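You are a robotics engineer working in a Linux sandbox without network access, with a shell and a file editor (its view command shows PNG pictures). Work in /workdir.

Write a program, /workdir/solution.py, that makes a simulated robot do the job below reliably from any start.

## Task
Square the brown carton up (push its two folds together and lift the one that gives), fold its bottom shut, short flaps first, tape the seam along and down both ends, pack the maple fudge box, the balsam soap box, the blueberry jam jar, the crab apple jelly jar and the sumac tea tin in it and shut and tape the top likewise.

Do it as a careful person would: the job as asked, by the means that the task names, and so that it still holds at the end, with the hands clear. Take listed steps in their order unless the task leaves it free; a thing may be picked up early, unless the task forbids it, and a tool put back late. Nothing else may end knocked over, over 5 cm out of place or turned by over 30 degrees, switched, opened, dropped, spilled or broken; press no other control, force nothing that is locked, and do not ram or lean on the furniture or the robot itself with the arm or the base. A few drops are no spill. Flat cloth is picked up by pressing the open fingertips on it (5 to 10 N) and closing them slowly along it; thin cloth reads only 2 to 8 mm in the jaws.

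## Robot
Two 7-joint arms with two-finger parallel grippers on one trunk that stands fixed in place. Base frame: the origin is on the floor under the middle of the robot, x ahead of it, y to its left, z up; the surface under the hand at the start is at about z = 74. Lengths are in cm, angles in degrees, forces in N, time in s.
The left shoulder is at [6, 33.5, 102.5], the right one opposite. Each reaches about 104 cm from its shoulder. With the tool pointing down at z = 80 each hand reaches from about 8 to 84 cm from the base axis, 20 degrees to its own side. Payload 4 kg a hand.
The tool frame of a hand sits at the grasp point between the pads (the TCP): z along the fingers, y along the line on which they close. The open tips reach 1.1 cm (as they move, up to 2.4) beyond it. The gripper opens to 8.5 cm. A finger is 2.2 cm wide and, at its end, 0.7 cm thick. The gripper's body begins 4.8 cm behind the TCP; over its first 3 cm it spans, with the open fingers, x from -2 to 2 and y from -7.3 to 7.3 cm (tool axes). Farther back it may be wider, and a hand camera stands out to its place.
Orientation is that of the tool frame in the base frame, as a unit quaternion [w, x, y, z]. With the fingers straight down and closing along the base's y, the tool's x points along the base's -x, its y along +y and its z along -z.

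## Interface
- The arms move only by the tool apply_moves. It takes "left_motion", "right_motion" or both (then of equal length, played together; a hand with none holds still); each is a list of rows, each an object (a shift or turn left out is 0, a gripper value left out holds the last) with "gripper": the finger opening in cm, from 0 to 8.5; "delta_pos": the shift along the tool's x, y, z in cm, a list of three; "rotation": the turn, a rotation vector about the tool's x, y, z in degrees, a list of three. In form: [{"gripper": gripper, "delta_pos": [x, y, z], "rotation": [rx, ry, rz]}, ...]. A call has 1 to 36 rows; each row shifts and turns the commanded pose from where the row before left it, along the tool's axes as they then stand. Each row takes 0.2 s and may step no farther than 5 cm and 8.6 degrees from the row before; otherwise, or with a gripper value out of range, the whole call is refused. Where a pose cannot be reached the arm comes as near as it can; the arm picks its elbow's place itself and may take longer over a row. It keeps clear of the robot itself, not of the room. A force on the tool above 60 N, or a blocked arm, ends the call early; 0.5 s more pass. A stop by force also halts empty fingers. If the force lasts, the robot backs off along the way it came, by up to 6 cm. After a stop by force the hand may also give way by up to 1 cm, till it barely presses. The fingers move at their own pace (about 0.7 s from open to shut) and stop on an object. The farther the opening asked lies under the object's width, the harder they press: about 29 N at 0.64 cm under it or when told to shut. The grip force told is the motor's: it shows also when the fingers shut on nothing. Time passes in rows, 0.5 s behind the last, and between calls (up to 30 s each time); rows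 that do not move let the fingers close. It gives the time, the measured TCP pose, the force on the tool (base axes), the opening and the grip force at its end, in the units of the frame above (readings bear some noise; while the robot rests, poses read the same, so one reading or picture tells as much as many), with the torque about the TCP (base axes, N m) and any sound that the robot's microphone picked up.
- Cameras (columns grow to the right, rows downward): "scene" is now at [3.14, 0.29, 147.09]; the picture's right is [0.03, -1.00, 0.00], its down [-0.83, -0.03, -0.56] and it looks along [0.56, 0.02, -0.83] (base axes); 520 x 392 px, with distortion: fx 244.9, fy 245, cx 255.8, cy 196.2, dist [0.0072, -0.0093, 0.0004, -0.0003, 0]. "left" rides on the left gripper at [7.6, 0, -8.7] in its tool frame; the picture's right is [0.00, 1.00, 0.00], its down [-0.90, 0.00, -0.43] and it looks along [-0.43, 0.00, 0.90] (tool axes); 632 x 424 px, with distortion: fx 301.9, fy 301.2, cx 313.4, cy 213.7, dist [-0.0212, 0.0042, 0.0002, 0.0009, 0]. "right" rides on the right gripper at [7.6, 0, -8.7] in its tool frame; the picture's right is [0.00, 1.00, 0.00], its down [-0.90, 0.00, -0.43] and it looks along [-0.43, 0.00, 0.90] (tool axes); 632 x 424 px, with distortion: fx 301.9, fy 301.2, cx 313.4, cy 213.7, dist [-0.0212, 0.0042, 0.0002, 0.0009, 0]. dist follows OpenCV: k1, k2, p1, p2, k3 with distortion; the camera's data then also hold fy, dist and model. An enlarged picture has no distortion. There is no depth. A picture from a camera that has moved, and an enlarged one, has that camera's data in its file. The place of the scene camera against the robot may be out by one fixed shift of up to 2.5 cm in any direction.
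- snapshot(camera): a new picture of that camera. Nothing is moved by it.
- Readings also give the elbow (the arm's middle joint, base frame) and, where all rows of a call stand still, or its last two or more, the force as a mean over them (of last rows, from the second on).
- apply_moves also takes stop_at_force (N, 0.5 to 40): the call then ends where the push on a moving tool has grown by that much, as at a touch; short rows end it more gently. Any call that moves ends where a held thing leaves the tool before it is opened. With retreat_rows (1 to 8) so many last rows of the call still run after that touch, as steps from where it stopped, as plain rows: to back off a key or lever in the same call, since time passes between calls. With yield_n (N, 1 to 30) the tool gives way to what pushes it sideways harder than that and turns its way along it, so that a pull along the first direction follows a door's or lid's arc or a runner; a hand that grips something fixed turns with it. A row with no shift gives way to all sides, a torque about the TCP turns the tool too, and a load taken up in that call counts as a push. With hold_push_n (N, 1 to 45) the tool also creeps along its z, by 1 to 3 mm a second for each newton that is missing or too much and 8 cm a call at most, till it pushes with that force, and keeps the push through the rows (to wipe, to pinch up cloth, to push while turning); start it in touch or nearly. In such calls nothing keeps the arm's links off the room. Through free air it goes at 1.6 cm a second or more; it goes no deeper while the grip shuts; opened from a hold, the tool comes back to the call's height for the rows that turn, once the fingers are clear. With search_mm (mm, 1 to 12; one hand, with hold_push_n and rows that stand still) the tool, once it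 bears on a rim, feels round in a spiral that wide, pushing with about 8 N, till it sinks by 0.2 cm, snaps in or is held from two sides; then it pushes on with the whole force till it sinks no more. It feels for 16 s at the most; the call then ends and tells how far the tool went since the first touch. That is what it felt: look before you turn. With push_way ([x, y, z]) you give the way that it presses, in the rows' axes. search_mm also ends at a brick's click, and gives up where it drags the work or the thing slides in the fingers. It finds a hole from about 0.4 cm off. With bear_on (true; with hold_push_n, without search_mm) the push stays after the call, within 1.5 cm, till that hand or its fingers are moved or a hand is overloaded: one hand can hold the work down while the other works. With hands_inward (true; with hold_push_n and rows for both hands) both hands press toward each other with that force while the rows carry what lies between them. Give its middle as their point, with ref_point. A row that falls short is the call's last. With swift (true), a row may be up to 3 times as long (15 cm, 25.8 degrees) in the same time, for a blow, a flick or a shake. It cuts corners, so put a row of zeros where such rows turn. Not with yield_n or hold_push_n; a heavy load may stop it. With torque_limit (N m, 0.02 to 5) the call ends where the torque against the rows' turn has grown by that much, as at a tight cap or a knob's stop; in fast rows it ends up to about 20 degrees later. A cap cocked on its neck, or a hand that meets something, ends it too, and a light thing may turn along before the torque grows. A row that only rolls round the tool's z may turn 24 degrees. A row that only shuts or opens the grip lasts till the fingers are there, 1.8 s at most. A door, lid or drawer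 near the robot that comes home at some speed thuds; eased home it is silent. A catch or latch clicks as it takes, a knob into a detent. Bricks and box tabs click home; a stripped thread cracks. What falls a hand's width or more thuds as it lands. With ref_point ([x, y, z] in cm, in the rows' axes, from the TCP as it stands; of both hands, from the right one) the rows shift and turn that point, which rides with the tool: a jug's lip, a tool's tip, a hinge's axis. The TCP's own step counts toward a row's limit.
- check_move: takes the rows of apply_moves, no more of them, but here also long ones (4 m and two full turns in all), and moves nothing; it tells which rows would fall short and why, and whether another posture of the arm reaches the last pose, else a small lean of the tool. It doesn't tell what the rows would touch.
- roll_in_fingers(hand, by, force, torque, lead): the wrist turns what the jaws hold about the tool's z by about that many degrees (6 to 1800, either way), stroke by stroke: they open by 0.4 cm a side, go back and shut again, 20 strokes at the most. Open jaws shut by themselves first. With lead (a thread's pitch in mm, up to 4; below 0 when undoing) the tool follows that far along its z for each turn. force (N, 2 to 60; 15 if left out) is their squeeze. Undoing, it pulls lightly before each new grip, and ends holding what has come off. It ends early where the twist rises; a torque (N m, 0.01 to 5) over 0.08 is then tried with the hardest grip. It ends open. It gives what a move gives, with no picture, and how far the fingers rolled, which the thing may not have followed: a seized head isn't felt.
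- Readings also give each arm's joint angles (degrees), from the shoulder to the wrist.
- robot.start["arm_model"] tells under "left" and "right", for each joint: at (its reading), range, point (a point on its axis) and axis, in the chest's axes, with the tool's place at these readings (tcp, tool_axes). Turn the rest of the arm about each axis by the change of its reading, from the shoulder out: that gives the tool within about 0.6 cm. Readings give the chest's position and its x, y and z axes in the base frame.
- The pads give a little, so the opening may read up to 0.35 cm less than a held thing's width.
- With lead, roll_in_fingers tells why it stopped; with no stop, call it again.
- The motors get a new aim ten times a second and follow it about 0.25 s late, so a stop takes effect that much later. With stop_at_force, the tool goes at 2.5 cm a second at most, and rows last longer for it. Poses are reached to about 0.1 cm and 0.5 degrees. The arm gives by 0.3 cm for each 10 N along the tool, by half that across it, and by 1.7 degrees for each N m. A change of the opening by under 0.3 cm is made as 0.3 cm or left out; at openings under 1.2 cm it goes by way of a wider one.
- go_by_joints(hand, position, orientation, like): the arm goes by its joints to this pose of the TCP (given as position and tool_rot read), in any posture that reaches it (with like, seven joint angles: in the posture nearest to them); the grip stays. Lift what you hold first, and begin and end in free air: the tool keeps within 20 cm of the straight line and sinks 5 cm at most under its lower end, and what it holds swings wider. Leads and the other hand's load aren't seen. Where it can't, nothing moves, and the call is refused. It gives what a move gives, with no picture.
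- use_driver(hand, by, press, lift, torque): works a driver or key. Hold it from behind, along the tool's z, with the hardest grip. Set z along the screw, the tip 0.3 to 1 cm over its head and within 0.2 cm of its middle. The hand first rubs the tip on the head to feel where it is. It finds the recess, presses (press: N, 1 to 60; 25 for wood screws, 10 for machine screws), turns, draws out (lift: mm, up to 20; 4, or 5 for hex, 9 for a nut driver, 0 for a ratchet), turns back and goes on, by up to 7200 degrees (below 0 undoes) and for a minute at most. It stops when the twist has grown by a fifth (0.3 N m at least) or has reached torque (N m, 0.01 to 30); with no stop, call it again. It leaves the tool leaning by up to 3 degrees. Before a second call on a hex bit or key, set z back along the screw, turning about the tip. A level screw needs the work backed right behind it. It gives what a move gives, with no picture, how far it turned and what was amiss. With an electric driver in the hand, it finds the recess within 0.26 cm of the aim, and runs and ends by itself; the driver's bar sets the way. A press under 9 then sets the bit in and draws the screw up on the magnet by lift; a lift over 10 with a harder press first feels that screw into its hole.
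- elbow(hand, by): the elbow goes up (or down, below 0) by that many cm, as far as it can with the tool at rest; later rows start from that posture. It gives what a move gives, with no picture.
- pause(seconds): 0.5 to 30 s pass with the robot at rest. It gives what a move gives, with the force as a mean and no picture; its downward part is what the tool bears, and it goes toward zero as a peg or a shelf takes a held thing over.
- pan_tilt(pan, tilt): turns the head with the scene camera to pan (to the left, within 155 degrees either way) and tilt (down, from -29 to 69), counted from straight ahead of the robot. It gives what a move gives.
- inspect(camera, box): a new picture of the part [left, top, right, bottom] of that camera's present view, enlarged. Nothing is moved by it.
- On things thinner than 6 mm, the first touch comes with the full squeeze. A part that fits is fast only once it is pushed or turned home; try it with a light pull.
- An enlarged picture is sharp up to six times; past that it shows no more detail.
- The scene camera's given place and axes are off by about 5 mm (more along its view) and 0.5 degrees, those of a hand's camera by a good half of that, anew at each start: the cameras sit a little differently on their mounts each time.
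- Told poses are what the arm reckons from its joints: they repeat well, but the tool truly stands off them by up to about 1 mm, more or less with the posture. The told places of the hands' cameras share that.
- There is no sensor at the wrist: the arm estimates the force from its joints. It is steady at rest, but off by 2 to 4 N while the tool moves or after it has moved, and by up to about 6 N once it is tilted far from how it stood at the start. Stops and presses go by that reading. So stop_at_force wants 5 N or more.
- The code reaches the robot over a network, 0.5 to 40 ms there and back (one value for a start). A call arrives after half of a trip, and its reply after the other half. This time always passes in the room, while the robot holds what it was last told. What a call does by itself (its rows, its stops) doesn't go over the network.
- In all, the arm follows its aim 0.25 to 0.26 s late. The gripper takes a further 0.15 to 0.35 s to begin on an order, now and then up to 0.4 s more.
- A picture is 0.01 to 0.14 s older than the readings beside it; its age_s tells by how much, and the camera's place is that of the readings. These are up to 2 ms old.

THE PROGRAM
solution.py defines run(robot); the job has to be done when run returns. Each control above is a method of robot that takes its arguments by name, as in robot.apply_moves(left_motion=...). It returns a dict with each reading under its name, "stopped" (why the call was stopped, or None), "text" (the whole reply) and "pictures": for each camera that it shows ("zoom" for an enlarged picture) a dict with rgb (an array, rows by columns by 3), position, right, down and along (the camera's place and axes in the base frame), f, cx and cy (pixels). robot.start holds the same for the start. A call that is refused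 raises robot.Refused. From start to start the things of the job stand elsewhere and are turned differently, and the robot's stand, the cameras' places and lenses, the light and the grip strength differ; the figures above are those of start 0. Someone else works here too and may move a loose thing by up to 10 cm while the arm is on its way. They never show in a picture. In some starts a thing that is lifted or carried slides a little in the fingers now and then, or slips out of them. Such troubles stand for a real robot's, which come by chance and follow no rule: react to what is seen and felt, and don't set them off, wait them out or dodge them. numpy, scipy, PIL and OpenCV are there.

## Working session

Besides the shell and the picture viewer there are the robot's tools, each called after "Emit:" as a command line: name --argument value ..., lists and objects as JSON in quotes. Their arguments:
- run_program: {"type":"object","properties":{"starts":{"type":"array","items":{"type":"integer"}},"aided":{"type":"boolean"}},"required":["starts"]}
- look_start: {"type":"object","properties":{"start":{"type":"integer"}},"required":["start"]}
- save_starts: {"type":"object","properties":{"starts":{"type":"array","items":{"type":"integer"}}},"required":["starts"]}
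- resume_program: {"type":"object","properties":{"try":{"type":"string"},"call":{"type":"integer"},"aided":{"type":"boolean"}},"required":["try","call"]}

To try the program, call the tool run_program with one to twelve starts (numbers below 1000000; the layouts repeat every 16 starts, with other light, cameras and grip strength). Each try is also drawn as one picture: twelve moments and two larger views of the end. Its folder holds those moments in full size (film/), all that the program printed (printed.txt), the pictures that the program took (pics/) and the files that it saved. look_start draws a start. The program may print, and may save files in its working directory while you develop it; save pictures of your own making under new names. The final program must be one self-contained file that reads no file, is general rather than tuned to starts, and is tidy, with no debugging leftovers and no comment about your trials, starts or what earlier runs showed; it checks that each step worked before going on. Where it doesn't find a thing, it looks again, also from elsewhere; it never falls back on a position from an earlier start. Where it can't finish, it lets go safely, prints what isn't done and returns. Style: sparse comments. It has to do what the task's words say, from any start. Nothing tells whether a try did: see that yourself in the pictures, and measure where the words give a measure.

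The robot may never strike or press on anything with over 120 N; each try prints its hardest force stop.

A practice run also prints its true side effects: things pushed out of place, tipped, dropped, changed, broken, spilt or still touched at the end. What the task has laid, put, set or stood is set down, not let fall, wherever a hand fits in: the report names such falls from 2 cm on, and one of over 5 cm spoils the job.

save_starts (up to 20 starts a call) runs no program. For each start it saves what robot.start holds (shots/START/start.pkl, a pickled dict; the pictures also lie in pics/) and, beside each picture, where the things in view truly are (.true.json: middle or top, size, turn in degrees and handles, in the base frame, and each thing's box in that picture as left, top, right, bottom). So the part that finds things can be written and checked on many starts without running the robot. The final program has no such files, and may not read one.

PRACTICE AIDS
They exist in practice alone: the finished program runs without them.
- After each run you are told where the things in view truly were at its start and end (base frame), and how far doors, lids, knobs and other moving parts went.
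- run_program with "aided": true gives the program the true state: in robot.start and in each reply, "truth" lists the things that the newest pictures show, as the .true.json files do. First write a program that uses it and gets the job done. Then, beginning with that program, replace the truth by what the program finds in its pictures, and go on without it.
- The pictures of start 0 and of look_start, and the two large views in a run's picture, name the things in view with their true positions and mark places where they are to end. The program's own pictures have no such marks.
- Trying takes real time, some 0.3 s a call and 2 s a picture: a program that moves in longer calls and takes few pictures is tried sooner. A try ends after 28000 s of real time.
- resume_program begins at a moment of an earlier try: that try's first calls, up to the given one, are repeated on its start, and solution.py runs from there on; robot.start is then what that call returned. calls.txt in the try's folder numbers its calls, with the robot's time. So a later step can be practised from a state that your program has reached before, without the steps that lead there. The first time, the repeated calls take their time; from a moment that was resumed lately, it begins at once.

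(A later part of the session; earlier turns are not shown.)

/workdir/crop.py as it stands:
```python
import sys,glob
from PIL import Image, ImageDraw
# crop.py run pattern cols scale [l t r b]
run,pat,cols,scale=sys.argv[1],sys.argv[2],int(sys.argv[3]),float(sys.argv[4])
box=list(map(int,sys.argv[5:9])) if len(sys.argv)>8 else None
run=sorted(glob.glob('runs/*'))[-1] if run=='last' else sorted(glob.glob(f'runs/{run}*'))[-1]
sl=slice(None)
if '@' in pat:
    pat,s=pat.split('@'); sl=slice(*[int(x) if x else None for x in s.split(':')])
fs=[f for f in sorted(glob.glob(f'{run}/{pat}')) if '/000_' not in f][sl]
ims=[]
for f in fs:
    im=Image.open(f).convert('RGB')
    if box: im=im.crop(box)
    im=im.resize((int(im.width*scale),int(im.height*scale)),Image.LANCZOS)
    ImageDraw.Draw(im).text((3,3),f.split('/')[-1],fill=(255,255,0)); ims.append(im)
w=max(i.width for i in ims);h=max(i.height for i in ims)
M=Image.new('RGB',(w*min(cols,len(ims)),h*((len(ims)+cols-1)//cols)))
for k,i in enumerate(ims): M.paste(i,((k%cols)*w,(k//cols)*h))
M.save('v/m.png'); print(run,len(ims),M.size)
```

View /workdir/v/m.png

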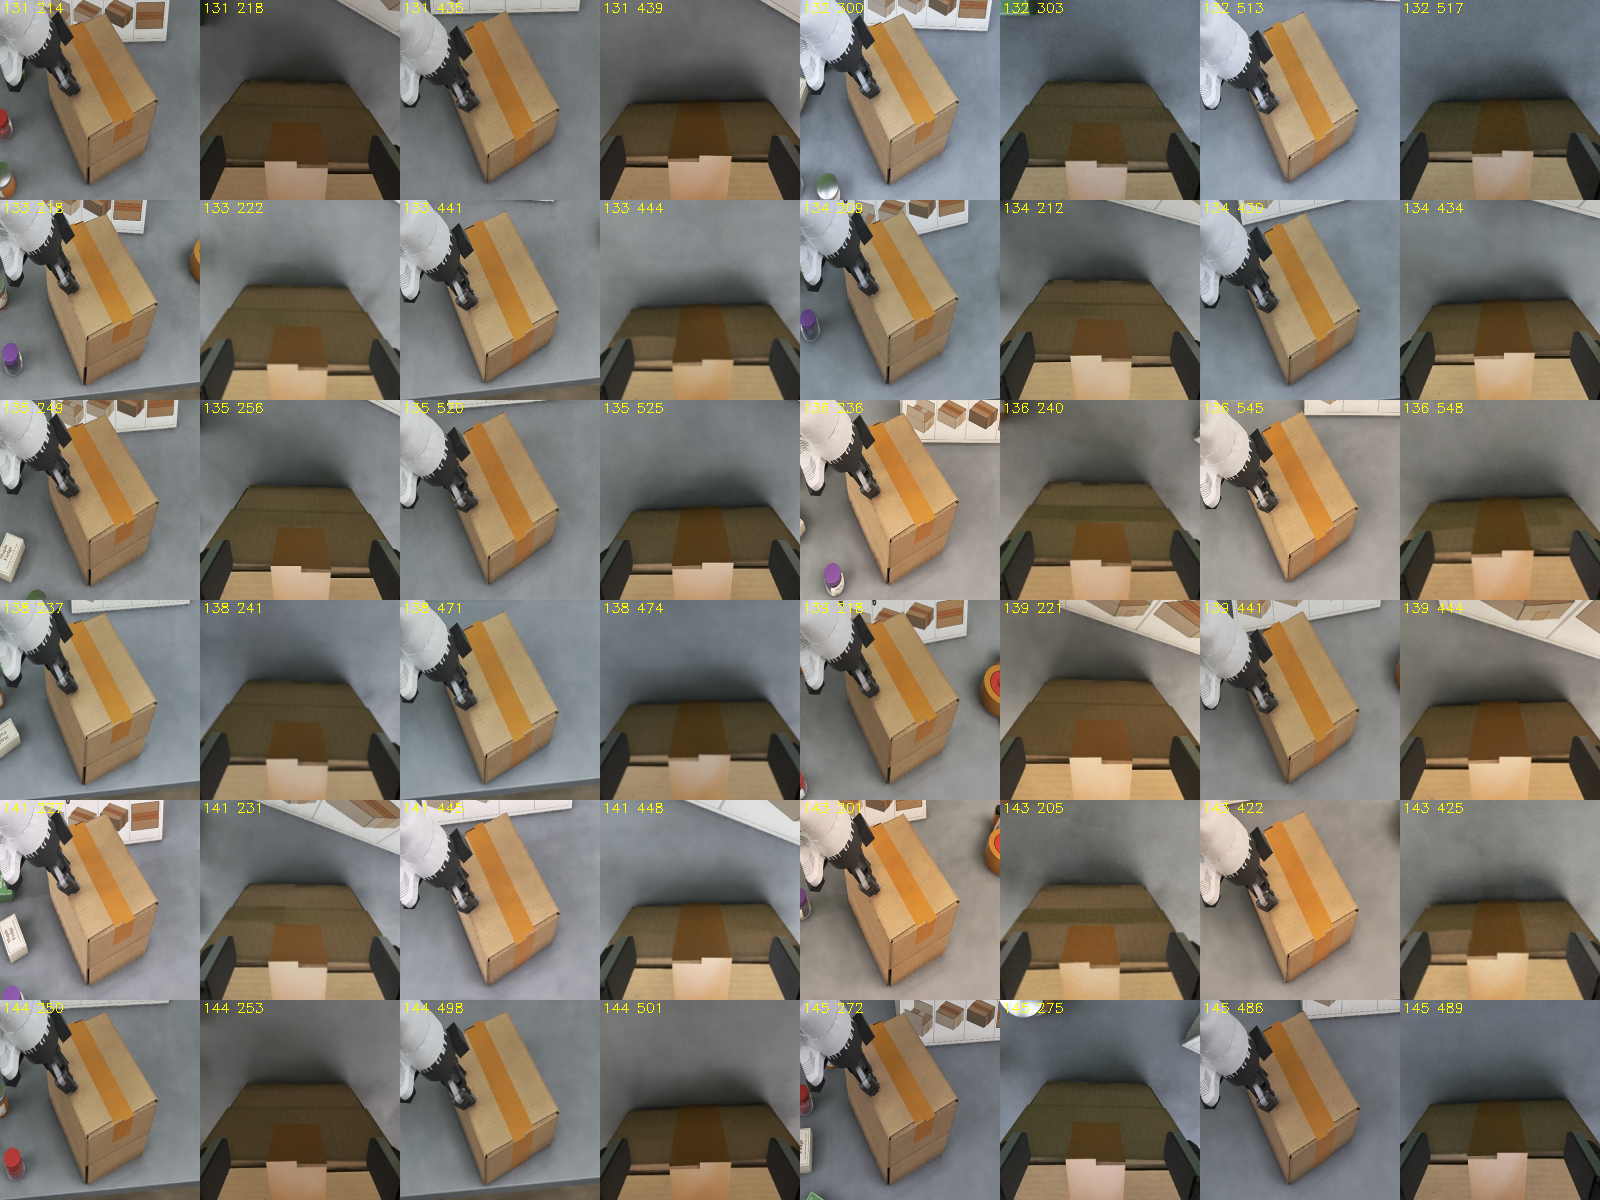

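```bash
cd /workdir; for d in runs/093_*; do echo -n "${d##*start}:$(ls $d/pics/*left.png | wc -l) "; done; python3 crop.py 093_start136 'pics/*left.png@2:' 6 0.36
```

```text
131:16 132:19 133:16 134:16 135:18 136:24 138:20 139:16 141:17 143:15 144:21 145:19 runs/093_start136 21 (1362, 608)
```

View /workdir/v/m.png

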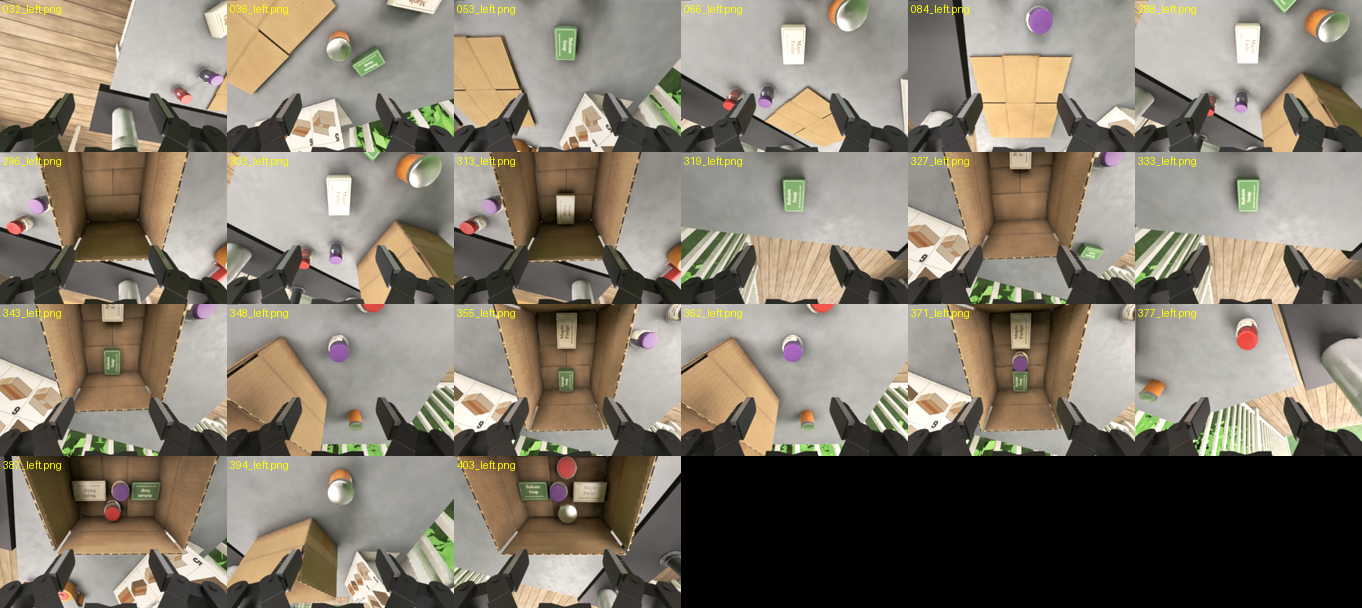

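Emit:
run_program --starts '[146,169,156,158,162,185,172,174]'

```text
start 146: the program ran to its end; ended at 867 s after 402 calls; force stops 0; side effects: none; picture: runs/094_start146/film.png
truly, at the start (base frame, cm): brown carton middle [52.0, -4.5, 74.2], turned -90.0 degrees; maple fudge box middle [53.7, 31.5, 75.7], turned -145.0 degrees; brown carton inside top [47.5, -4.5, 82.8], turned -90.0 degrees; balsam soap box middle [61.5, 12.7, 75.4], turned 171.0 degrees; blueberry jam jar middle [43.8, 32.8, 77.0], turned -3.0 degrees; crab apple jelly jar middle [42.2, 18.6, 77.0], turned 61.0 degrees; sumac tea tin middle [72.5, 20.4, 77.1], turned 93.0 degrees; brown carton back wall middle [52.0, -21.5, 75.2], turned to 178.0 degrees (shut 90.0, open 0.0); brown carton back top flap middle [61.4, -21.5, 75.2], turned to 0.0 degrees (shut 90.0, open 0.0); brown carton back bottom flap middle [42.6, -21.5, 75.2], turned to 0.0 degrees (shut 90.0, open 0.0); brown carton left wall middle [52.0, -1.0, 74.9], turned to 2.0 degrees (shut 90.0, open 0.0); brown carton front top flap middle [61.4, -4.5, 74.2], turned to 0.0 degrees (shut 90.0, open 0.0); brown carton front bottom flap middle [42.6, -4.5, 74.2], turned to 0.0 degrees (shut 90.0, open 0.0); brown carton left top flap middle [61.0, -1.0, 74.9], turned to 0.0 degrees (shut 90.0, open 0.0); brown carton left bottom flap middle [43.0, -1.0, 74.9], turned to 0.0 degrees (shut 90.0, open 0.0); red tape gun middle [53.8, -47.8, 76.9], turned 5.0 degrees
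truly, at the end (base frame, cm): brown carton middle [45.3, -1.6, 79.2], turned 20.0 degrees; maple fudge box middle [42.1, -12.0, 76.5], turned -160.0 degrees; balsam soap box middle [55.7, -7.1, 76.1], turned 20.0 degrees; blueberry jam jar middle [49.3, -9.3, 77.3], turned -43.0 degrees; crab apple jelly jar middle [49.5, -14.9, 77.3], turned 51.0 degrees; sumac tea tin middle [45.7, -5.0, 77.4], turned 173.0 degrees; red tape gun middle [53.6, -47.5, 76.9], turned 6.0 degrees; brown carton left top flap middle [41.1, -12.2, 83.9], turned to 90.0 degrees (shut 90.0, open 0.0); brown carton left wall middle [37.1, -13.8, 79.2], turned to 87.8 degrees (shut 90.0, open 0.0); brown carton back top flap middle [50.3, -13.7, 84.3], turned to 90.2 degrees (shut 90.0, open 0.0); brown carton back wall middle [51.8, -17.7, 79.2], turned to 92.2 degrees (shut 90.0, open 0.0); brown carton left bottom flap middle [41.1, -12.2, 74.5], turned to 89.7 degrees (shut 90.0, open 0.0)
truly, parts that move: brown carton back wall turns from 90 (shut) to 0 (open) degrees: 178 at the start, 89.8 to 178 on the way, 92.2 at the end; brown carton back top flap turns from 90 (shut) to 0 (open) degrees: 0 at the start, -0.9 to 90.3 on the way, 90.2 at the end; brown carton back bottom flap turns from 90 (shut) to 0 (open) degrees: 0 at the start, -0.3 to 90.3 on the way, 90 at the end; brown carton left wall turns from 90 (shut) to 0 (open) degrees: 2 at the start, 2 to 90.3 on the way, 87.8 at the end; brown carton front top flap turns from 90 (shut) to 0 (open) degrees: 0 at the start, -0.1 to 90.3 on the way, 90.2 at the end; brown carton front bottom flap turns from 90 (shut) to 0 (open) degrees: 0 at the start, -1.6 to 90.3 on the way, 90 at the end; brown carton left top flap turns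 from 90 (shut) to 0 (open) degrees: 0 at the start, -0.6 to 130.5 on the way, 90 at the end; brown carton left bottom flap turns from 90 (shut) to 0 (open) degrees: 0 at the start, 0 to 136.3 on the way, 89.7 at the end
Once more: the carton slipped from the hands.
The carton is packed and taped.

start 169: the program ran to its end; ended at 902 s after 405 calls; force stops 0; side effects: gift carton front top is still touched; gift tape gun is still touched; picture: runs/094_start169/film.png
truly, at the start (base frame, cm): brown carton middle [45.2, -6.0, 74.2], turned -97.0 degrees; maple fudge box middle [39.0, 21.6, 75.7], turned -175.0 degrees; brown carton inside top [40.7, -5.4, 82.8], turned -97.0 degrees; balsam soap box middle [46.8, 12.6, 75.4], turned -97.0 degrees; blueberry jam jar middle [25.6, 8.4, 77.0], turned 78.0 degrees; crab apple jelly jar middle [28.0, 23.1, 77.0], turned -141.0 degrees; sumac tea tin middle [58.6, 10.9, 77.1], turned -121.0 degrees; brown carton back wall middle [43.2, -22.8, 75.2], turned to 178.0 degrees (shut 90.0, open 0.0); brown carton left wall middle [45.6, -2.5, 74.9], turned to 2.0 degrees (shut 90.0, open 0.0); brown carton back bottom flap middle [33.9, -21.7, 75.2], turned to 0.0 degrees (shut 90.0, open 0.0); brown carton back top flap middle [52.5, -23.9, 75.2], turned to 0.0 degrees (shut 90.0, open 0.0); brown carton front bottom flap middle [35.8, -4.9, 74.2], turned to 0.0 degrees (shut 90.0, open 0.0); brown carton front top flap middle [54.5, -7.1, 74.2], turned to 0.0 degrees (shut 90.0, open 0.0); brown carton left bottom flap middle [36.6, -1.4, 74.9], turned to 0.0 degrees (shut 90.0, open 0.0); brown carton left top flap middle [54.5, -3.5, 74.9], turned to 0.0 degrees (shut 90.0, open 0.0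); carton leaflet middle [71.6, -18.0, 87.3], turned -106.0 degrees
truly, at the end (base frame, cm): brown carton middle [37.2, 4.3, 79.2], turned 30.0 degrees; maple fudge box middle [35.6, -6.5, 76.5], turned -150.0 degrees; brown carton inside top [41.5, -3.2, 74.8], turned 30.0 degrees; balsam soap box middle [48.6, 0.9, 76.1], turned -150.0 degrees; blueberry jam jar middle [42.7, -2.5, 77.3], turned 77.0 degrees; crab apple jelly jar middle [43.7, -8.0, 77.3], turned 69.0 degrees; sumac tea tin middle [38.4, 1.1, 77.4], turned 92.0 degrees; brown carton front top flap middle [39.3, 0.6, 84.3], turned to 90.2 degrees (shut 90.0, open 0.0); red tape gun middle [38.2, -42.7, 78.0], turned 5.0 degrees; brown carton left top flap middle [34.9, -6.8, 83.9], turned to 90.0 degrees (shut 90.0, open 0.0); brown carton right top flap middle [48.7, 0.8, 83.9], turned to 90.0 degrees (shut 90.0, open 0.0); brown carton back top flap middle [44.2, -6.6, 84.3], turned to 90.2 degrees (shut 90.0, open 0.0); brown carton front bottom flap middle [39.3, 0.6, 74.2], turned to 90.0 degrees (shut 90.0, open 0.0); brown carton right wall middle [52.3, 3.0, 79.2], turned to 87.7 degrees (shut 90.0, open 0.0); brown carton left wall middle [31.2, -9.1, 79.2], turned to 87.7 degrees (shut 90.0, open 0.0); brown carton left bottom flap middle [34.9, -6.8, 74.5], turned to 89.7 degrees (shut 90.0, open 0.0)
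truly, parts that move: brown carton back wall turns from 90 (shut) to 0 (open) degrees: 178 at the start, 90.2 to 178 on the way, 92.3 at the end; brown carton left wall turns from 90 (shut) to 0 (open) degrees: 2 at the start, 2 to 89.8 on the way, 87.7 at the end; brown carton back bottom flap turns from 90 (shut) to 0 (open) degrees: 0 at the start, 0 to 90.3 on the way, 90 at the end; brown carton back top flap turns from 90 (shut) to 0 (open) degrees: 0 at the start, -0.4 to 90.3 on the way, 90.2 at the end; brown carton front bottom flap turns from 90 (shut) to 0 (open) degrees: 0 at the start, -3.3 to 90.3 on the way, 90 at the end; brown carton front top flap turns from 90 (shut) to 0 (open) degrees: 0 at the start, -0.7 to 90.3 on the way, 90.2 at the end; brown carton left bottom flap turns from 90 (shut) to 0 (open) degrees: 0 at the start, 0 to 135.5 on the way, 89.7 at the end; brown carton left top flap turns from 90 (shut) to 0 (open) degrees: 0 at the start, 0 to 130.7 on the way, 90 at the end
Stopped while taping the top: the tape gun is held up: out of reach.
Not done: taping the top.
The hands stay where they are: the tape gun is held up: out of reach.

start 156: the program ran to its end; ended at 996 s after 433 calls; force stops 0; side effects: none; picture: runs/094_start156/film.png
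truly, at the start (base frame, cm): brown carton middle [35.4, -4.3, 74.2], turned -92.0 degrees; maple fudge box middle [41.0, 22.5, 75.7], turned 74.0 degrees; brown carton inside top [30.9, -4.1, 82.8], turned -92.0 degrees; balsam soap box middle [54.6, 30.5, 75.4], turned 51.0 degrees; blueberry jam jar middle [39.1, 32.7, 77.0], turned -48.0 degrees; crab apple jelly jar middle [49.3, 11.5, 77.0], turned 147.0 degrees; sumac tea tin middle [31.1, 20.7, 77.1], turned 37.0 degrees; brown carton front top flap middle [44.8, -4.6, 74.2], turned to 0.0 degrees (shut 90.0, open 0.0); brown carton back top flap middle [44.2, -21.6, 75.2], turned to 0.0 degrees (shut 90.0, open 0.0); brown carton left top flap middle [44.5, -1.1, 74.9], turned to 0.0 degrees (shut 90.0, open 0.0); brown carton back wall middle [34.8, -21.3, 75.2], turned to 178.0 degrees (shut 90.0, open 0.0); brown carton left wall middle [35.5, -0.8, 74.9], turned to 2.0 degrees (shut 90.0, open 0.0); carton leaflet middle [72.2, -3.9, 87.3], turned -96.0 degrees; brown carton left bottom flap middle [26.5, -0.5, 74.9], turned to 0.0 degrees (shut 90.0, open 0.0); brown carton front bottom flap middle [26.0, -4.0, 74.2], turned to 0.0 degrees (shut 90.0, open 0.0); brown carton back bottom flap middle [25.4, -20.9, 75.2], turned to 0.0 degrees (shut 90.0, open 0.0)
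truly, at the end (base frame, cm): brown carton middle [35.9, 5.3, 79.2], turned 32.0 degrees; maple fudge box middle [34.9, -5.8, 76.5], turned 31.0 degrees; balsam soap box middle [47.2, 1.9, 76.1], turned 31.0 degrees; blueberry jam jar middle [41.6, -1.6, 77.3], turned -107.0 degrees; crab apple jelly jar middle [42.6, -7.1, 77.3], turned 118.0 degrees; sumac tea tin middle [37.1, 1.9, 77.4], turned 68.0 degrees; red tape gun middle [47.8, -44.6, 76.9], turned 5.0 degrees; brown carton left top flap middle [33.9, -5.9, 83.9], turned to 90.0 degrees (shut 90.0, open 0.0); brown carton left wall middle [30.3, -8.3, 79.2], turned to 87.7 degrees (shut 90.0, open 0.0); brown carton back wall middle [45.5, -9.1, 79.2], turned to 92.3 degrees (shut 90.0, open 0.0); brown carton back top flap middle [43.3, -5.5, 84.3], turned to 90.1 degrees (shut 90.0, open 0.0)
truly, parts that move: brown carton front top flap turns from 90 (shut) to 0 (open) degrees: 0 at the start, -0.8 to 90.3 on the way, 90.2 at the end; brown carton back top flap turns from 90 (shut) to 0 (open) degrees: 0 at the start, -0.4 to 90.3 on the way, 90.1 at the end; brown carton left top flap turns from 90 (shut) to 0 (open) degrees: 0 at the start, 0 to 130.8 on the way, 90 at the end; brown carton back wall turns from 90 (shut) to 0 (open) degrees: 178 at the start, 88.3 to 178 on the way, 92.3 at the end; brown carton left wall turns from 90 (shut) to 0 (open) degrees: 2 at the start, 2 to 91.7 on the way, 87.7 at the end; brown carton left bottom flap turns from 90 (shut) to 0 (open) degrees: 0 at the start, 0 to 134.4 on the way, 89.7 at the end; brown carton front bottom flap turns from 90 (shut) to 0 (open) degrees: 0 at the start, -3 to 90.3 on the way, 90 at the end; brown carton back bottom flap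 turns from 90 (shut) to 0 (open) degrees: 0 at the start, -0.3 to 90.3 on the way, 90 at the end
The carton is packed and taped.

start 158: the program ran to its end; ended at 943 s after 418 calls; force stops 0; side effects: none; picture: runs/094_start158/film.png
truly, at the start (base frame, cm): maple fudge box middle [54.7, 30.8, 75.7], turned 92.0 degrees; brown carton inside top [37.8, -1.8, 82.8], turned -94.0 degrees; balsam soap box middle [52.7, 20.1, 75.4], turned -37.0 degrees; blueberry jam jar middle [20.7, 7.7, 77.0], turned -47.0 degrees; crab apple jelly jar middle [27.9, 32.1, 77.0], turned -4.0 degrees; sumac tea tin middle [43.9, 32.8, 77.1], turned -143.0 degrees; brown carton front top flap middle [51.6, -2.8, 74.2], turned to 0.0 degrees (shut 90.0, open 0.0); brown carton left top flap middle [51.5, 0.7, 74.9], turned to 0.0 degrees (shut 90.0, open 0.0); brown carton back top flap middle [50.4, -19.8, 75.2], turned to 0.0 degrees (shut 90.0, open 0.0); brown carton left wall middle [42.6, 1.4, 74.9], turned to 2.0 degrees (shut 90.0, open 0.0); brown carton back wall middle [41.0, -19.1, 75.2], turned to 178.0 degrees (shut 90.0, open 0.0); carton leaflet middle [72.2, -25.8, 87.3], turned -105.0 degrees; brown carton front bottom flap middle [32.9, -1.4, 74.2], turned to 0.0 degrees (shut 90.0, open 0.0); brown carton left bottom flap middle [33.6, 2.0, 74.9], turned to 0.0 degrees (shut 90.0, open 0.0); brown carton back bottom flap middle [31.7, -18.4, 75.2], turned to 0.0 degrees (shut 90.0, open 0.0)
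truly, at the end (base frame, cm): brown carton middle [38.9, 3.0, 79.2], turned 28.0 degrees; maple fudge box middle [36.7, -7.7, 76.5], turned 28.0 degrees; balsam soap box middle [50.1, -0.8, 76.1], turned -152.0 degrees; blueberry jam jar middle [44.2, -4.0, 77.4], turned -109.0 degrees; crab apple jelly jar middle [45.2, -10.1, 77.3], turned -157.0 degrees; sumac tea tin middle [39.7, 0.0, 77.4], turned -115.0 degrees; red tape gun middle [39.2, -50.3, 76.9], turned 12.0 degrees; brown carton left top flap middle [36.2, -8.0, 83.9], turned to 89.9 degrees (shut 90.0, open 0.0); brown carton left wall middle [32.5, -10.2, 79.2], turned to 87.7 degrees (shut 90.0, open 0.0); brown carton back wall middle [47.6, -12.0, 79.2], turned to 92.3 degrees (shut 90.0, open 0.0); brown carton back top flap middle [45.6, -8.2, 84.3], turned to 90.0 degrees (shut 90.0, open 0.0)
truly, parts that move: brown carton front top flap turns from 90 (shut) to 0 (open) degrees: 0 at the start, -0.4 to 90.3 on the way, 90.2 at the end; brown carton left top flap turns from 90 (shut) to 0 (open) degrees: 0 at the start, 0 to 130.7 on the way, 89.9 at the end; brown carton back top flap turns from 90 (shut) to 0 (open) degrees: 0 at the start, -0.4 to 90.3 on the way, 90 at the end; brown carton left wall turns from 90 (shut) to 0 (open) degrees: 2 at the start, 2 to 89.9 on the way, 87.7 at the end; brown carton back wall turns from 90 (shut) to 0 (open) degrees: 178 at the start, 90.1 to 178 on the way, 92.3 at the end; brown carton front bottom flap turns from 90 (shut) to 0 (open) degrees: 0 at the start, -2.6 to 90.3 on the way, 90 at the end; brown carton left bottom flap turns from 90 (shut) to 0 (open) degrees: 0 at the start, 0 to 134.4 on the way, 89.7 at the end; brown carton back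 bottom flap turns from 90 (shut) to 0 (open) degrees: 0 at the start, -0.4 to 90.3 on the way, 90 at the end
The carton is packed and taped.

start 162: the program ran to its end; ended at 997 s after 465 calls; force stops 0; side effects: none; picture: runs/094_start162/film.png
truly, at the start (base frame, cm): brown carton middle [52.0, -4.5, 74.2], turned -90.0 degrees; maple fudge box middle [53.7, 31.5, 75.7], turned -145.0 degrees; brown carton inside top [47.5, -4.5, 82.8], turned -90.0 degrees; balsam soap box middle [61.5, 12.7, 75.4], turned 171.0 degrees; blueberry jam jar middle [43.8, 32.8, 77.0], turned -3.0 degrees; crab apple jelly jar middle [42.2, 18.6, 77.0], turned 61.0 degrees; sumac tea tin middle [72.5, 20.4, 77.1], turned 93.0 degrees; brown carton back wall middle [52.0, -21.5, 75.2], turned to 178.0 degrees (shut 90.0, open 0.0); brown carton left wall middle [52.0, -1.0, 74.9], turned to 2.0 degrees (shut 90.0, open 0.0); brown carton back top flap middle [61.4, -21.5, 75.2], turned to 0.0 degrees (shut 90.0, open 0.0); brown carton front top flap middle [61.4, -4.5, 74.2], turned to 0.0 degrees (shut 90.0, open 0.0); brown carton left top flap middle [61.0, -1.0, 74.9], turned to 0.0 degrees (shut 90.0, open 0.0); brown carton back bottom flap middle [42.6, -21.5, 75.2], turned to 0.0 degrees (shut 90.0, open 0.0); brown carton front bottom flap middle [42.6, -4.5, 74.2], turned to 0.0 degrees (shut 90.0, open 0.0); brown carton left bottom flap middle [43.0, -1.0, 74.9], turned to 0.0 degrees (shut 90.0, open 0.0); carton leaflet middle [92.9, -13.0, 87.3], turned -90.0 degrees
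truly, at the end (base frame, cm): brown carton middle [45.4, -1.5, 79.2], turned 19.0 degrees; maple fudge box middle [41.9, -12.0, 76.5], turned 19.0 degrees; balsam soap box middle [55.7, -7.2, 76.1], turned 20.0 degrees; blueberry jam jar middle [49.4, -9.3, 77.3], turned -43.0 degrees; crab apple jelly jar middle [49.4, -15.0, 77.3], turned 51.0 degrees; sumac tea tin middle [45.9, -4.9, 77.4], turned 172.0 degrees; red tape gun middle [53.9, -47.5, 76.9], turned 6.0 degrees; brown carton left top flap middle [41.1, -12.0, 83.9], turned to 89.9 degrees (shut 90.0, open 0.0); brown carton left wall middle [37.1, -13.6, 79.2], turned to 87.7 degrees (shut 90.0, open 0.0); brown carton back top flap middle [50.3, -13.6, 84.3], turned to 90.1 degrees (shut 90.0, open 0.0); brown carton back wall middle [51.8, -17.6, 79.2], turned to 92.3 degrees (shut 90.0, open 0.0); brown carton left bottom flap middle [41.1, -12.0, 74.5], turned to 89.7 degrees (shut 90.0, open 0.0)
truly, parts that move: brown carton back wall turns from 90 (shut) to 0 (open) degrees: 178 at the start, 90 to 178 on the way, 92.3 at the end; brown carton left wall turns from 90 (shut) to 0 (open) degrees: 2 at the start, 2 to 90 on the way, 87.7 at the end; brown carton back top flap turns from 90 (shut) to 0 (open) degrees: 0 at the start, -0.3 to 90.3 on the way, 90.1 at the end; brown carton front top flap turns from 90 (shut) to 0 (open) degrees: 0 at the start, -0.5 to 90.3 on the way, 90.2 at the end; brown carton left top flap turns from 90 (shut) to 0 (open) degrees: 0 at the start, 0 to 130.6 on the way, 89.9 at the end; brown carton back bottom flap turns from 90 (shut) to 0 (open) degrees: 0 at the start, -0.2 to 90.3 on the way, 90 at the end; brown carton front bottom flap turns from 90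 (shut) to 0 (open) degrees: 0 at the start, -1.6 to 90.3 on the way, 90 at the end; brown carton left bottom flap turns from 90 (shut) to 0 (open) degrees: 0 at the start, 0 to 135.5 on the way, 89.7 at the end
Once more: the tape gun slipped out.
Once more: the tape gun slipped out.
The carton is packed and taped.

start 185: the program ran to its end; ended at 997 s after 442 calls; force stops 0; side effects: none; picture: runs/094_start185/film.png
truly, at the start (base frame, cm): brown carton middle [45.2, -6.0, 74.2], turned -97.0 degrees; maple fudge box middle [39.0, 21.6, 75.7], turned -175.0 degrees; brown carton inside top [40.7, -5.4, 82.8], turned -97.0 degrees; balsam soap box middle [46.8, 12.6, 75.4], turned -97.0 degrees; blueberry jam jar middle [25.6, 8.4, 77.0], turned 78.0 degrees; crab apple jelly jar middle [28.0, 23.1, 77.0], turned -141.0 degrees; sumac tea tin middle [58.6, 10.9, 77.1], turned -121.0 degrees; brown carton left wall middle [45.6, -2.5, 74.9], turned to 2.0 degrees (shut 90.0, open 0.0); brown carton back wall middle [43.2, -22.8, 75.2], turned to 178.0 degrees (shut 90.0, open 0.0); brown carton left top flap middle [54.5, -3.5, 74.9], turned to 0.0 degrees (shut 90.0, open 0.0); brown carton left bottom flap middle [36.6, -1.4, 74.9], turned to 0.0 degrees (shut 90.0, open 0.0); brown carton front top flap middle [54.5, -7.1, 74.2], turned to 0.0 degrees (shut 90.0, open 0.0); brown carton front bottom flap middle [35.8, -4.9, 74.2], turned to 0.0 degrees (shut 90.0, open 0.0); brown carton back top flap middle [52.5, -23.9, 75.2], turned to 0.0 degrees (shut 90.0, open 0.0); brown carton back bottom flap middle [33.9, -21.7, 75.2], turned to 0.0 degrees (shut 90.0, open 0.0); carton leaflet middle [71.6, -18.0, 87.3],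 turned -106.0 degrees
truly, at the end (base frame, cm): brown carton middle [36.7, 4.5, 79.2], turned 30.0 degrees; maple fudge box middle [35.5, -6.5, 76.5], turned -149.0 degrees; balsam soap box middle [48.3, 0.8, 76.1], turned -149.0 degrees; blueberry jam jar middle [42.5, -2.6, 77.3], turned 49.0 degrees; crab apple jelly jar middle [43.3, -8.2, 77.3], turned 70.0 degrees; sumac tea tin middle [38.2, 1.0, 77.4], turned 60.0 degrees; red tape gun middle [38.1, -42.0, 76.9], turned 8.0 degrees; brown carton left top flap middle [34.6, -6.7, 83.9], turned to 90.0 degrees (shut 90.0, open 0.0); brown carton left wall middle [30.9, -9.0, 79.2], turned to 87.7 degrees (shut 90.0, open 0.0); brown carton back wall middle [46.1, -10.2, 79.2], turned to 92.3 degrees (shut 90.0, open 0.0); brown carton back top flap middle [43.9, -6.4, 84.3], turned to 90.1 degrees (shut 90.0, open 0.0)
truly, parts that move: brown carton left wall turns from 90 (shut) to 0 (open) degrees: 2 at the start, 2 to 91.9 on the way, 87.7 at the end; brown carton back wall turns from 90 (shut) to 0 (open) degrees: 178 at the start, 88.1 to 178 on the way, 92.3 at the end; brown carton left top flap turns from 90 (shut) to 0 (open) degrees: 0 at the start, 0 to 130.5 on the way, 90 at the end; brown carton left bottom flap turns from 90 (shut) to 0 (open) degrees: 0 at the start, 0 to 132.3 on the way, 89.7 at the end; brown carton front top flap turns from 90 (shut) to 0 (open) degrees: 0 at the start, -0.7 to 90.3 on the way, 90.2 at the end; brown carton front bottom flap turns from 90 (shut) to 0 (open) degrees: 0 at the start, -2.7 to 90.3 on the way, 90 at the end; brown carton back top flap turns from 90 (shut) to 0 (open) degrees: 0 at the start, -0.5 to 90.3 on the way, 90.1 at the end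; brown carton back bottom flap turns from 90 (shut) to 0 (open) degrees: 0 at the start, -0.3 to 90.3 on the way, 90 at the end
The carton is packed and taped.

start 172: the program ran to its end; ended at 931 s after 410 calls; force stops 0; side effects: none; picture: runs/094_start172/film.png
truly, at the start (base frame, cm): brown carton middle [35.4, -4.3, 74.2], turned -92.0 degrees; maple fudge box middle [41.0, 22.5, 75.7], turned 74.0 degrees; brown carton inside top [30.9, -4.1, 82.8], turned -92.0 degrees; balsam soap box middle [54.6, 30.5, 75.4], turned 51.0 degrees; blueberry jam jar middle [39.1, 32.7, 77.0], turned -48.0 degrees; crab apple jelly jar middle [49.3, 11.5, 77.0], turned 147.0 degrees; sumac tea tin middle [31.1, 20.7, 77.1], turned 37.0 degrees; brown carton left wall middle [35.5, -0.8, 74.9], turned to 2.0 degrees (shut 90.0, open 0.0); brown carton left top flap middle [44.5, -1.1, 74.9], turned to 0.0 degrees (shut 90.0, open 0.0); brown carton front top flap middle [44.8, -4.6, 74.2], turned to 0.0 degrees (shut 90.0, open 0.0); brown carton left bottom flap middle [26.5, -0.5, 74.9], turned to 0.0 degrees (shut 90.0, open 0.0); brown carton front bottom flap middle [26.0, -4.0, 74.2], turned to 0.0 degrees (shut 90.0, open 0.0); brown carton back wall middle [34.8, -21.3, 75.2], turned to 178.0 degrees (shut 90.0, open 0.0); brown carton back top flap middle [44.2, -21.6, 75.2], turned to 0.0 degrees (shut 90.0, open 0.0); brown carton back bottom flap middle [25.4, -20.9, 75.2], turned to 0.0 degrees (shut 90.0, open 0.0); carton leaflet middle [72.2, -3.9, 87.3], turned -96.0 degrees
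truly, at the end (base frame, cm): brown carton middle [35.6, 5.3, 79.2], turned 32.0 degrees; maple fudge box middle [34.5, -5.8, 76.5], turned 32.0 degrees; balsam soap box middle [46.9, 2.2, 76.1], turned 32.0 degrees; blueberry jam jar middle [41.6, -1.4, 77.3], turned -106.0 degrees; crab apple jelly jar middle [42.5, -7.1, 77.3], turned 120.0 degrees; sumac tea tin middle [36.8, 2.2, 77.4], turned 69.0 degrees; red tape gun middle [48.0, -44.3, 76.9], turned 6.0 degrees; brown carton left top flap middle [33.7, -6.0, 83.9], turned to 89.9 degrees (shut 90.0, open 0.0); brown carton left wall middle [30.2, -8.4, 79.2], turned to 87.7 degrees (shut 90.0, open 0.0); brown carton back wall middle [45.4, -9.1, 79.2], turned to 92.3 degrees (shut 90.0, open 0.0); brown carton back top flap middle [43.1, -5.5, 84.3], turned to 90.1 degrees (shut 90.0, open 0.0)
truly, parts that move: brown carton left wall turns from 90 (shut) to 0 (open) degrees: 2 at the start, 2 to 90.9 on the way, 87.7 at the end; brown carton left top flap turns from 90 (shut) to 0 (open) degrees: 0 at the start, 0 to 130.5 on the way, 89.9 at the end; brown carton front top flap turns from 90 (shut) to 0 (open) degrees: 0 at the start, -0.4 to 90.3 on the way, 90.2 at the end; brown carton left bottom flap turns from 90 (shut) to 0 (open) degrees: 0 at the start, 0 to 133.8 on the way, 89.7 at the end; brown carton front bottom flap turns from 90 (shut) to 0 (open) degrees: 0 at the start, -2.7 to 90.3 on the way, 90 at the end; brown carton back wall turns from 90 (shut) to 0 (open) degrees: 178 at the start, 89.1 to 178 on the way, 92.3 at the end; brown carton back top flap turns from 90 (shut) to 0 (open) degrees: 0 at the start, -0.8 to 90.3 on the way, 90.1 at the end; brown carton back bottom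 flap turns from 90 (shut) to 0 (open) degrees: 0 at the start, -0.4 to 90.3 on the way, 90 at the end
The carton is packed and taped.

start 174: the program ran to its end; ended at 915 s after 396 calls; force stops 0; side effects: none; picture: runs/094_start174/film.png
truly, at the start (base frame, cm): brown carton middle [42.3, -2.1, 74.2], turned -94.0 degrees; maple fudge box middle [54.7, 30.8, 75.7], turned 92.0 degrees; brown carton inside top [37.8, -1.8, 82.8], turned -94.0 degrees; balsam soap box middle [52.7, 20.1, 75.4], turned -37.0 degrees; blueberry jam jar middle [20.7, 7.7, 77.0], turned -47.0 degrees; crab apple jelly jar middle [27.9, 32.1, 77.0], turned -4.0 degrees; sumac tea tin middle [43.9, 32.8, 77.1], turned -143.0 degrees; brown carton left wall middle [42.6, 1.4, 74.9], turned to 2.0 degrees (shut 90.0, open 0.0); brown carton left top flap middle [51.5, 0.7, 74.9], turned to 0.0 degrees (shut 90.0, open 0.0); brown carton front top flap middle [51.6, -2.8, 74.2], turned to 0.0 degrees (shut 90.0, open 0.0); brown carton back wall middle [41.0, -19.1, 75.2], turned to 178.0 degrees (shut 90.0, open 0.0); brown carton back top flap middle [50.4, -19.8, 75.2], turned to 0.0 degrees (shut 90.0, open 0.0); brown carton left bottom flap middle [33.6, 2.0, 74.9], turned to 0.0 degrees (shut 90.0, open 0.0); brown carton front bottom flap middle [32.9, -1.4, 74.2], turned to 0.0 degrees (shut 90.0, open 0.0); brown carton back bottom flap middle [31.7, -18.4, 75.2], turned to 0.0 degrees (shut 90.0, open 0.0); carton leaflet middle [72.2, -25.8, 87.3], turned -105.0 degrees
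truly, at the end (base frame, cm): brown carton middle [38.5, 3.4, 79.2], turned 28.0 degrees; maple fudge box middle [36.7, -7.3, 76.5], turned 28.0 degrees; balsam soap box middle [49.9, -0.4, 76.1], turned -152.0 degrees; blueberry jam jar middle [44.0, -3.5, 77.3], turned -108.0 degrees; crab apple jelly jar middle [44.8, -9.3, 77.3], turned -158.0 degrees; sumac tea tin middle [39.6, 0.4, 77.4], turned -115.0 degrees; red tape gun middle [39.2, -50.3, 76.9], turned 11.0 degrees; brown carton left top flap middle [35.9, -7.7, 83.9], turned to 89.9 degrees (shut 90.0, open 0.0); brown carton left wall middle [32.1, -9.9, 79.2], turned to 87.7 degrees (shut 90.0, open 0.0); brown carton back wall middle [47.3, -11.6, 79.2], turned to 92.3 degrees (shut 90.0, open 0.0); brown carton back top flap middle [45.2, -7.8, 84.3], turned to 90.1 degrees (shut 90.0, open 0.0)
truly, parts that move: brown carton left wall turns from 90 (shut) to 0 (open) degrees: 2 at the start, 2 to 92.1 on the way, 87.7 at the end; brown carton left top flap turns from 90 (shut) to 0 (open) degrees: 0 at the start, 0 to 130.1 on the way, 89.9 at the end; brown carton front top flap turns from 90 (shut) to 0 (open) degrees: 0 at the start, -0.3 to 90.3 on the way, 90.2 at the end; brown carton back wall turns from 90 (shut) to 0 (open) degrees: 178 at the start, 87.9 to 178 on the way, 92.3 at the end; brown carton back top flap turns from 90 (shut) to 0 (open) degrees: 0 at the start, -0.6 to 90.3 on the way, 90.1 at the end; brown carton left bottom flap turns from 90 (shut) to 0 (open) degrees: 0 at the start, 0 to 134.8 on the way, 89.7 at the end; brown carton front bottom flap turns from 90 (shut) to 0 (open) degrees: 0 at the start, -2.3 to 90.3 on the way, 90 at the end; brown carton back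 bottom flap turns from 90 (shut) to 0 (open) degrees: 0 at the start, -0.3 to 90.3 on the way, 90 at the end
The carton is packed and taped.
```

```bash
cd /workdir && ls runs/094_start169 | head -20 && tail -30 runs/094_start169/calls.txt | cut -c1-260 && cat runs/094_start169/printed.txt | cut -c1-200
```

```text
calls.txt
film
film.png
pics
printed.txt
solution.py
376 850.8 s apply_moves
377 850.8 s snapshot
378 852.5 s apply_moves
379 853.2 s apply_moves
380 853.9 s apply_moves
381 854.6 s apply_moves
382 855.3 s apply_moves
383 856.0 s apply_moves
384 856.7 s apply_moves
385 857.4 s apply_moves
386 860.5 s apply_moves
387 863.4 s apply_moves
388 863.4 s snapshot
389 866.4 s apply_moves
390 867.7 s apply_moves
391 869.3 s apply_moves
392 872.8 s apply_moves
393 874.5 s apply_moves
394 874.5 s snapshot
395 880.8 s apply_moves
396 880.8 s check_move
397 885.9 s apply_moves
398 885.9 s snapshot
399 887.2 s apply_moves
400 888.7 s apply_moves
401 893.5 s apply_moves
402 893.5 s snapshot
403 897.2 s apply_moves
404 897.2 s snapshot
405 901.6 s apply_moves
Stopped while taping the top: the tape gun is held up: out of reach.
Not done: taping the top.
The hands stay where they are: the tape gun is held up: out of reach.
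```

```bash
cd /workdir && wc -l src/*.py && grep -n "^def \|^class \|^    def " src/d_job.py src/b_hands.py | cut -c1-170
```

```text
   226 src/a_kin.py
   290 src/b_hands.py
   459 src/c_eyes.py
    18 src/collect.py
   961 src/d_job.py
    73 src/dev_check.py
    82 src/dev_eyes.py
   115 src/dev_run.py
    58 src/dev_slip.py
  2282 total
src/d_job.py:3:def flap_axes(out, angle):
src/d_job.py:8:class Body(namedtuple('Body', 'half depth below above rise upright')):
src/d_job.py:12:    def corners(self, roll):
src/d_job.py:16:class Job:
src/d_job.py:17:    def __init__(self, robot):
src/d_job.py:23:    def expect(self, holds, trouble, kind=Trouble):
src/d_job.py:27:    def retry(self, step):
src/d_job.py:36:    def expect_still(self, found, spot):
src/d_job.py:39:    def block(self, spot, half_s, half_l, top):
src/d_job.py:42:    def best(self, options):
src/d_job.py:51:    def find_leaflet(self):
src/d_job.py:57:    def from_leaflet(self, p):
src/d_job.py:61:    def find_goods(self):
src/d_job.py:65:    def find_carton(self):
src/d_job.py:71:    def survey(self):
src/d_job.py:91:    def shift_needed(self):
src/d_job.py:97:    def tube_spot(self):
src/d_job.py:105:    def room_left(self, p):
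src/d_job.py:117:    def in_the_way(self, name):
src/d_job.py:123:    def free_places(self, name):
src/d_job.py:136:    def make_room(self):
src/d_job.py:149:    def grasp_height(self, name):
src/d_job.py:152:    def room_round(self, name, pose):
src/d_job.py:163:    def crowding(self, name, pose):
src/d_job.py:166:    def draw_box_clear(self, name, grasp):
src/d_job.py:182:    def grasps(self, name, lean, onward):
src/d_job.py:191:    def standing_up(self, name):
src/d_job.py:208:    def down_to(self, pose):
src/d_job.py:211:    def pick(self, name, lean, onward):
src/d_job.py:242:    def place(self, name, over, down):
src/d_job.py:261:    def put_down(self, name, way):
src/d_job.py:268:    def set_aside(self, name):
src/d_job.py:276:    def put_in(self, name, s, l, side, lean):
src/d_job.py:305:    def pack(self):
src/d_job.py:318:    def shift_flat(self, by):
src/d_job.py:324:    def square(self):
src/d_job.py:380:    def lock(self):
src/d_job.py:431:    def clamp(self, body, spot, roll, tilt, lift, apart):
src/d_job.py:442:    def roll_plan(self, body, start, done, roll, yaw):
src/d_job.py:456:    def find_resting(self, body, spot, rolls):
src/d_job.py:471:    def roll_over(self, body, spot, ends):
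src/d_job.py:508:    def stand_up(self):
src/d_job.py:513:    def turn_over(self):
src/d_job.py:521:    def take_by_flap(self, after):
src/d_job.py:542:    def let_flap_go(self):
src/d_job.py:546:    def shut(self):
src/d_job.py:606:    def aside(self, box, pose):
src/d_job.py:614:    def gun_pose(self, origin, axes):
src/d_job.py:617:    def roller_at(self, p, n, way, pitch, cant=0):
src/d_job.py:622:    def on_far(self, box, depth, below, pitch, cant):
src/d_job.py:625:    def behind(self, box, cant):
src/d_job.py:630:    def cant(self, box):
src/d_job.py:634:    def raising(self, gun, turn, end):
src/d_job.py:646:    def gun_ways(self, gun, box):
src/d_job.py:666:    def watch_gun(self):
src/d_job.py:672:    def despite_slip(self, pose):
src/d_job.py:678:    def carry_gun(self, poses, step=0.8, turn=4):
src/d_job.py:683:    def sliding(self, goal, turn):
src/d_job.py:694:    def swivelling(self, goal, turn):
src/d_job.py:707:    def room_along(self, path):
src/d_job.py:710:    def gun_moves(self, goal):
src/d_job.py:720:    def bring_gun_home(self):
src/d_job.py:734:    def shift_gun(self, options, gap):
src/d_job.py:743:    def gun_room(self, gun, shifts):
src/d_job.py:747:    def way_out(self, gun):
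src/d_job.py:754:    def draw_gun(self, gun, slope=0, grasp=(0, 0, 0)):
src/d_job.py:768:    def drag_gun(self):
src/d_job.py:777:    def tidy_gun(self):
src/d_job.py:793:    def take_gun(self):
src/d_job.py:811:    def put_gun_back(self):
src/d_job.py:817:    def feel_wall(self, pose_at, twist):
src/d_job.py:828:    def lay_tape(self, firmer):
src/d_job.py:889:    def leave_gun(self):
src/d_job.py:894:    def follow_carton(self):
src/d_job.py:902:    def tape(self):
src/d_job.py:928:    def let_go(self):
src/d_job.py:942:    def steps(self):
src/d_job.py:950:def run(robot):
src/b_hands.py:11:def as_rows(poses):
src/b_hands.py:16:class Hands:
src/b_hands.py:19:    def __init__(self, robot):
src/b_hands.py:28:    def pose(self, hand):
src/b_hands.py:32:    def force(self, hand):
src/b_hands.py:35:    def torque(self, hand):
src/b_hands.py:38:    def gap(self, hand):
src/b_hands.py:41:    def holds(self, hand):
src/b_hands.py:44:    def joints(self, hand):
src/b_hands.py:47:    def take(self, reply):
src/b_hands.py:51:    def settle(self, *hands):
src/b_hands.py:54:    def paced(self, paths):
src/b_hands.py:64:    def move(self, step=3.5, turn=8.0, grip=None, rest=0, laden=False, **options):
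src/b_hands.py:102:    def reaches(self, hand, poses):
src/b_hands.py:106:    def go(self, **how):
src/b_hands.py:110:    def grip(self, **gaps):
src/b_hands.py:113:    def bear(self, hand, newtons):
src/b_hands.py:120:    def lift_off(self, hand, by=2.5):
src/b_hands.py:124:    def drag(self, hand, pose, gap, by):
src/b_hands.py:133:    def feel_down(self, hand, way):
src/b_hands.py:144:    def withdraw(self, hand):
src/b_hands.py:154:    def back_off(self, *hands):
src/b_hands.py:159:    def balls(self, hand, q):
src/b_hands.py:167:    def from_blocks(self, p, only=None):
src/b_hands.py:174:    def from_arm(self, p, hand):
src/b_hands.py:177:    def room_at(self, pose, other=None):
src/b_hands.py:182:    def clearance(self, hand, q):
src/b_hands.py:191:    def rate(self, hand, poses):
src/b_hands.py:202:    def cost(self, hand, poses):
src/b_hands.py:205:    def route(self, hand, goal, direct):
src/b_hands.py:231:    def swing(self, hand, q, pose=None):
src/b_hands.py:240:    def straight(self, hand, poses, strain):
src/b_hands.py:261:    def travel(self, hand, poses, gap=None):
src/b_hands.py:285:    def park(self, *hands):
```

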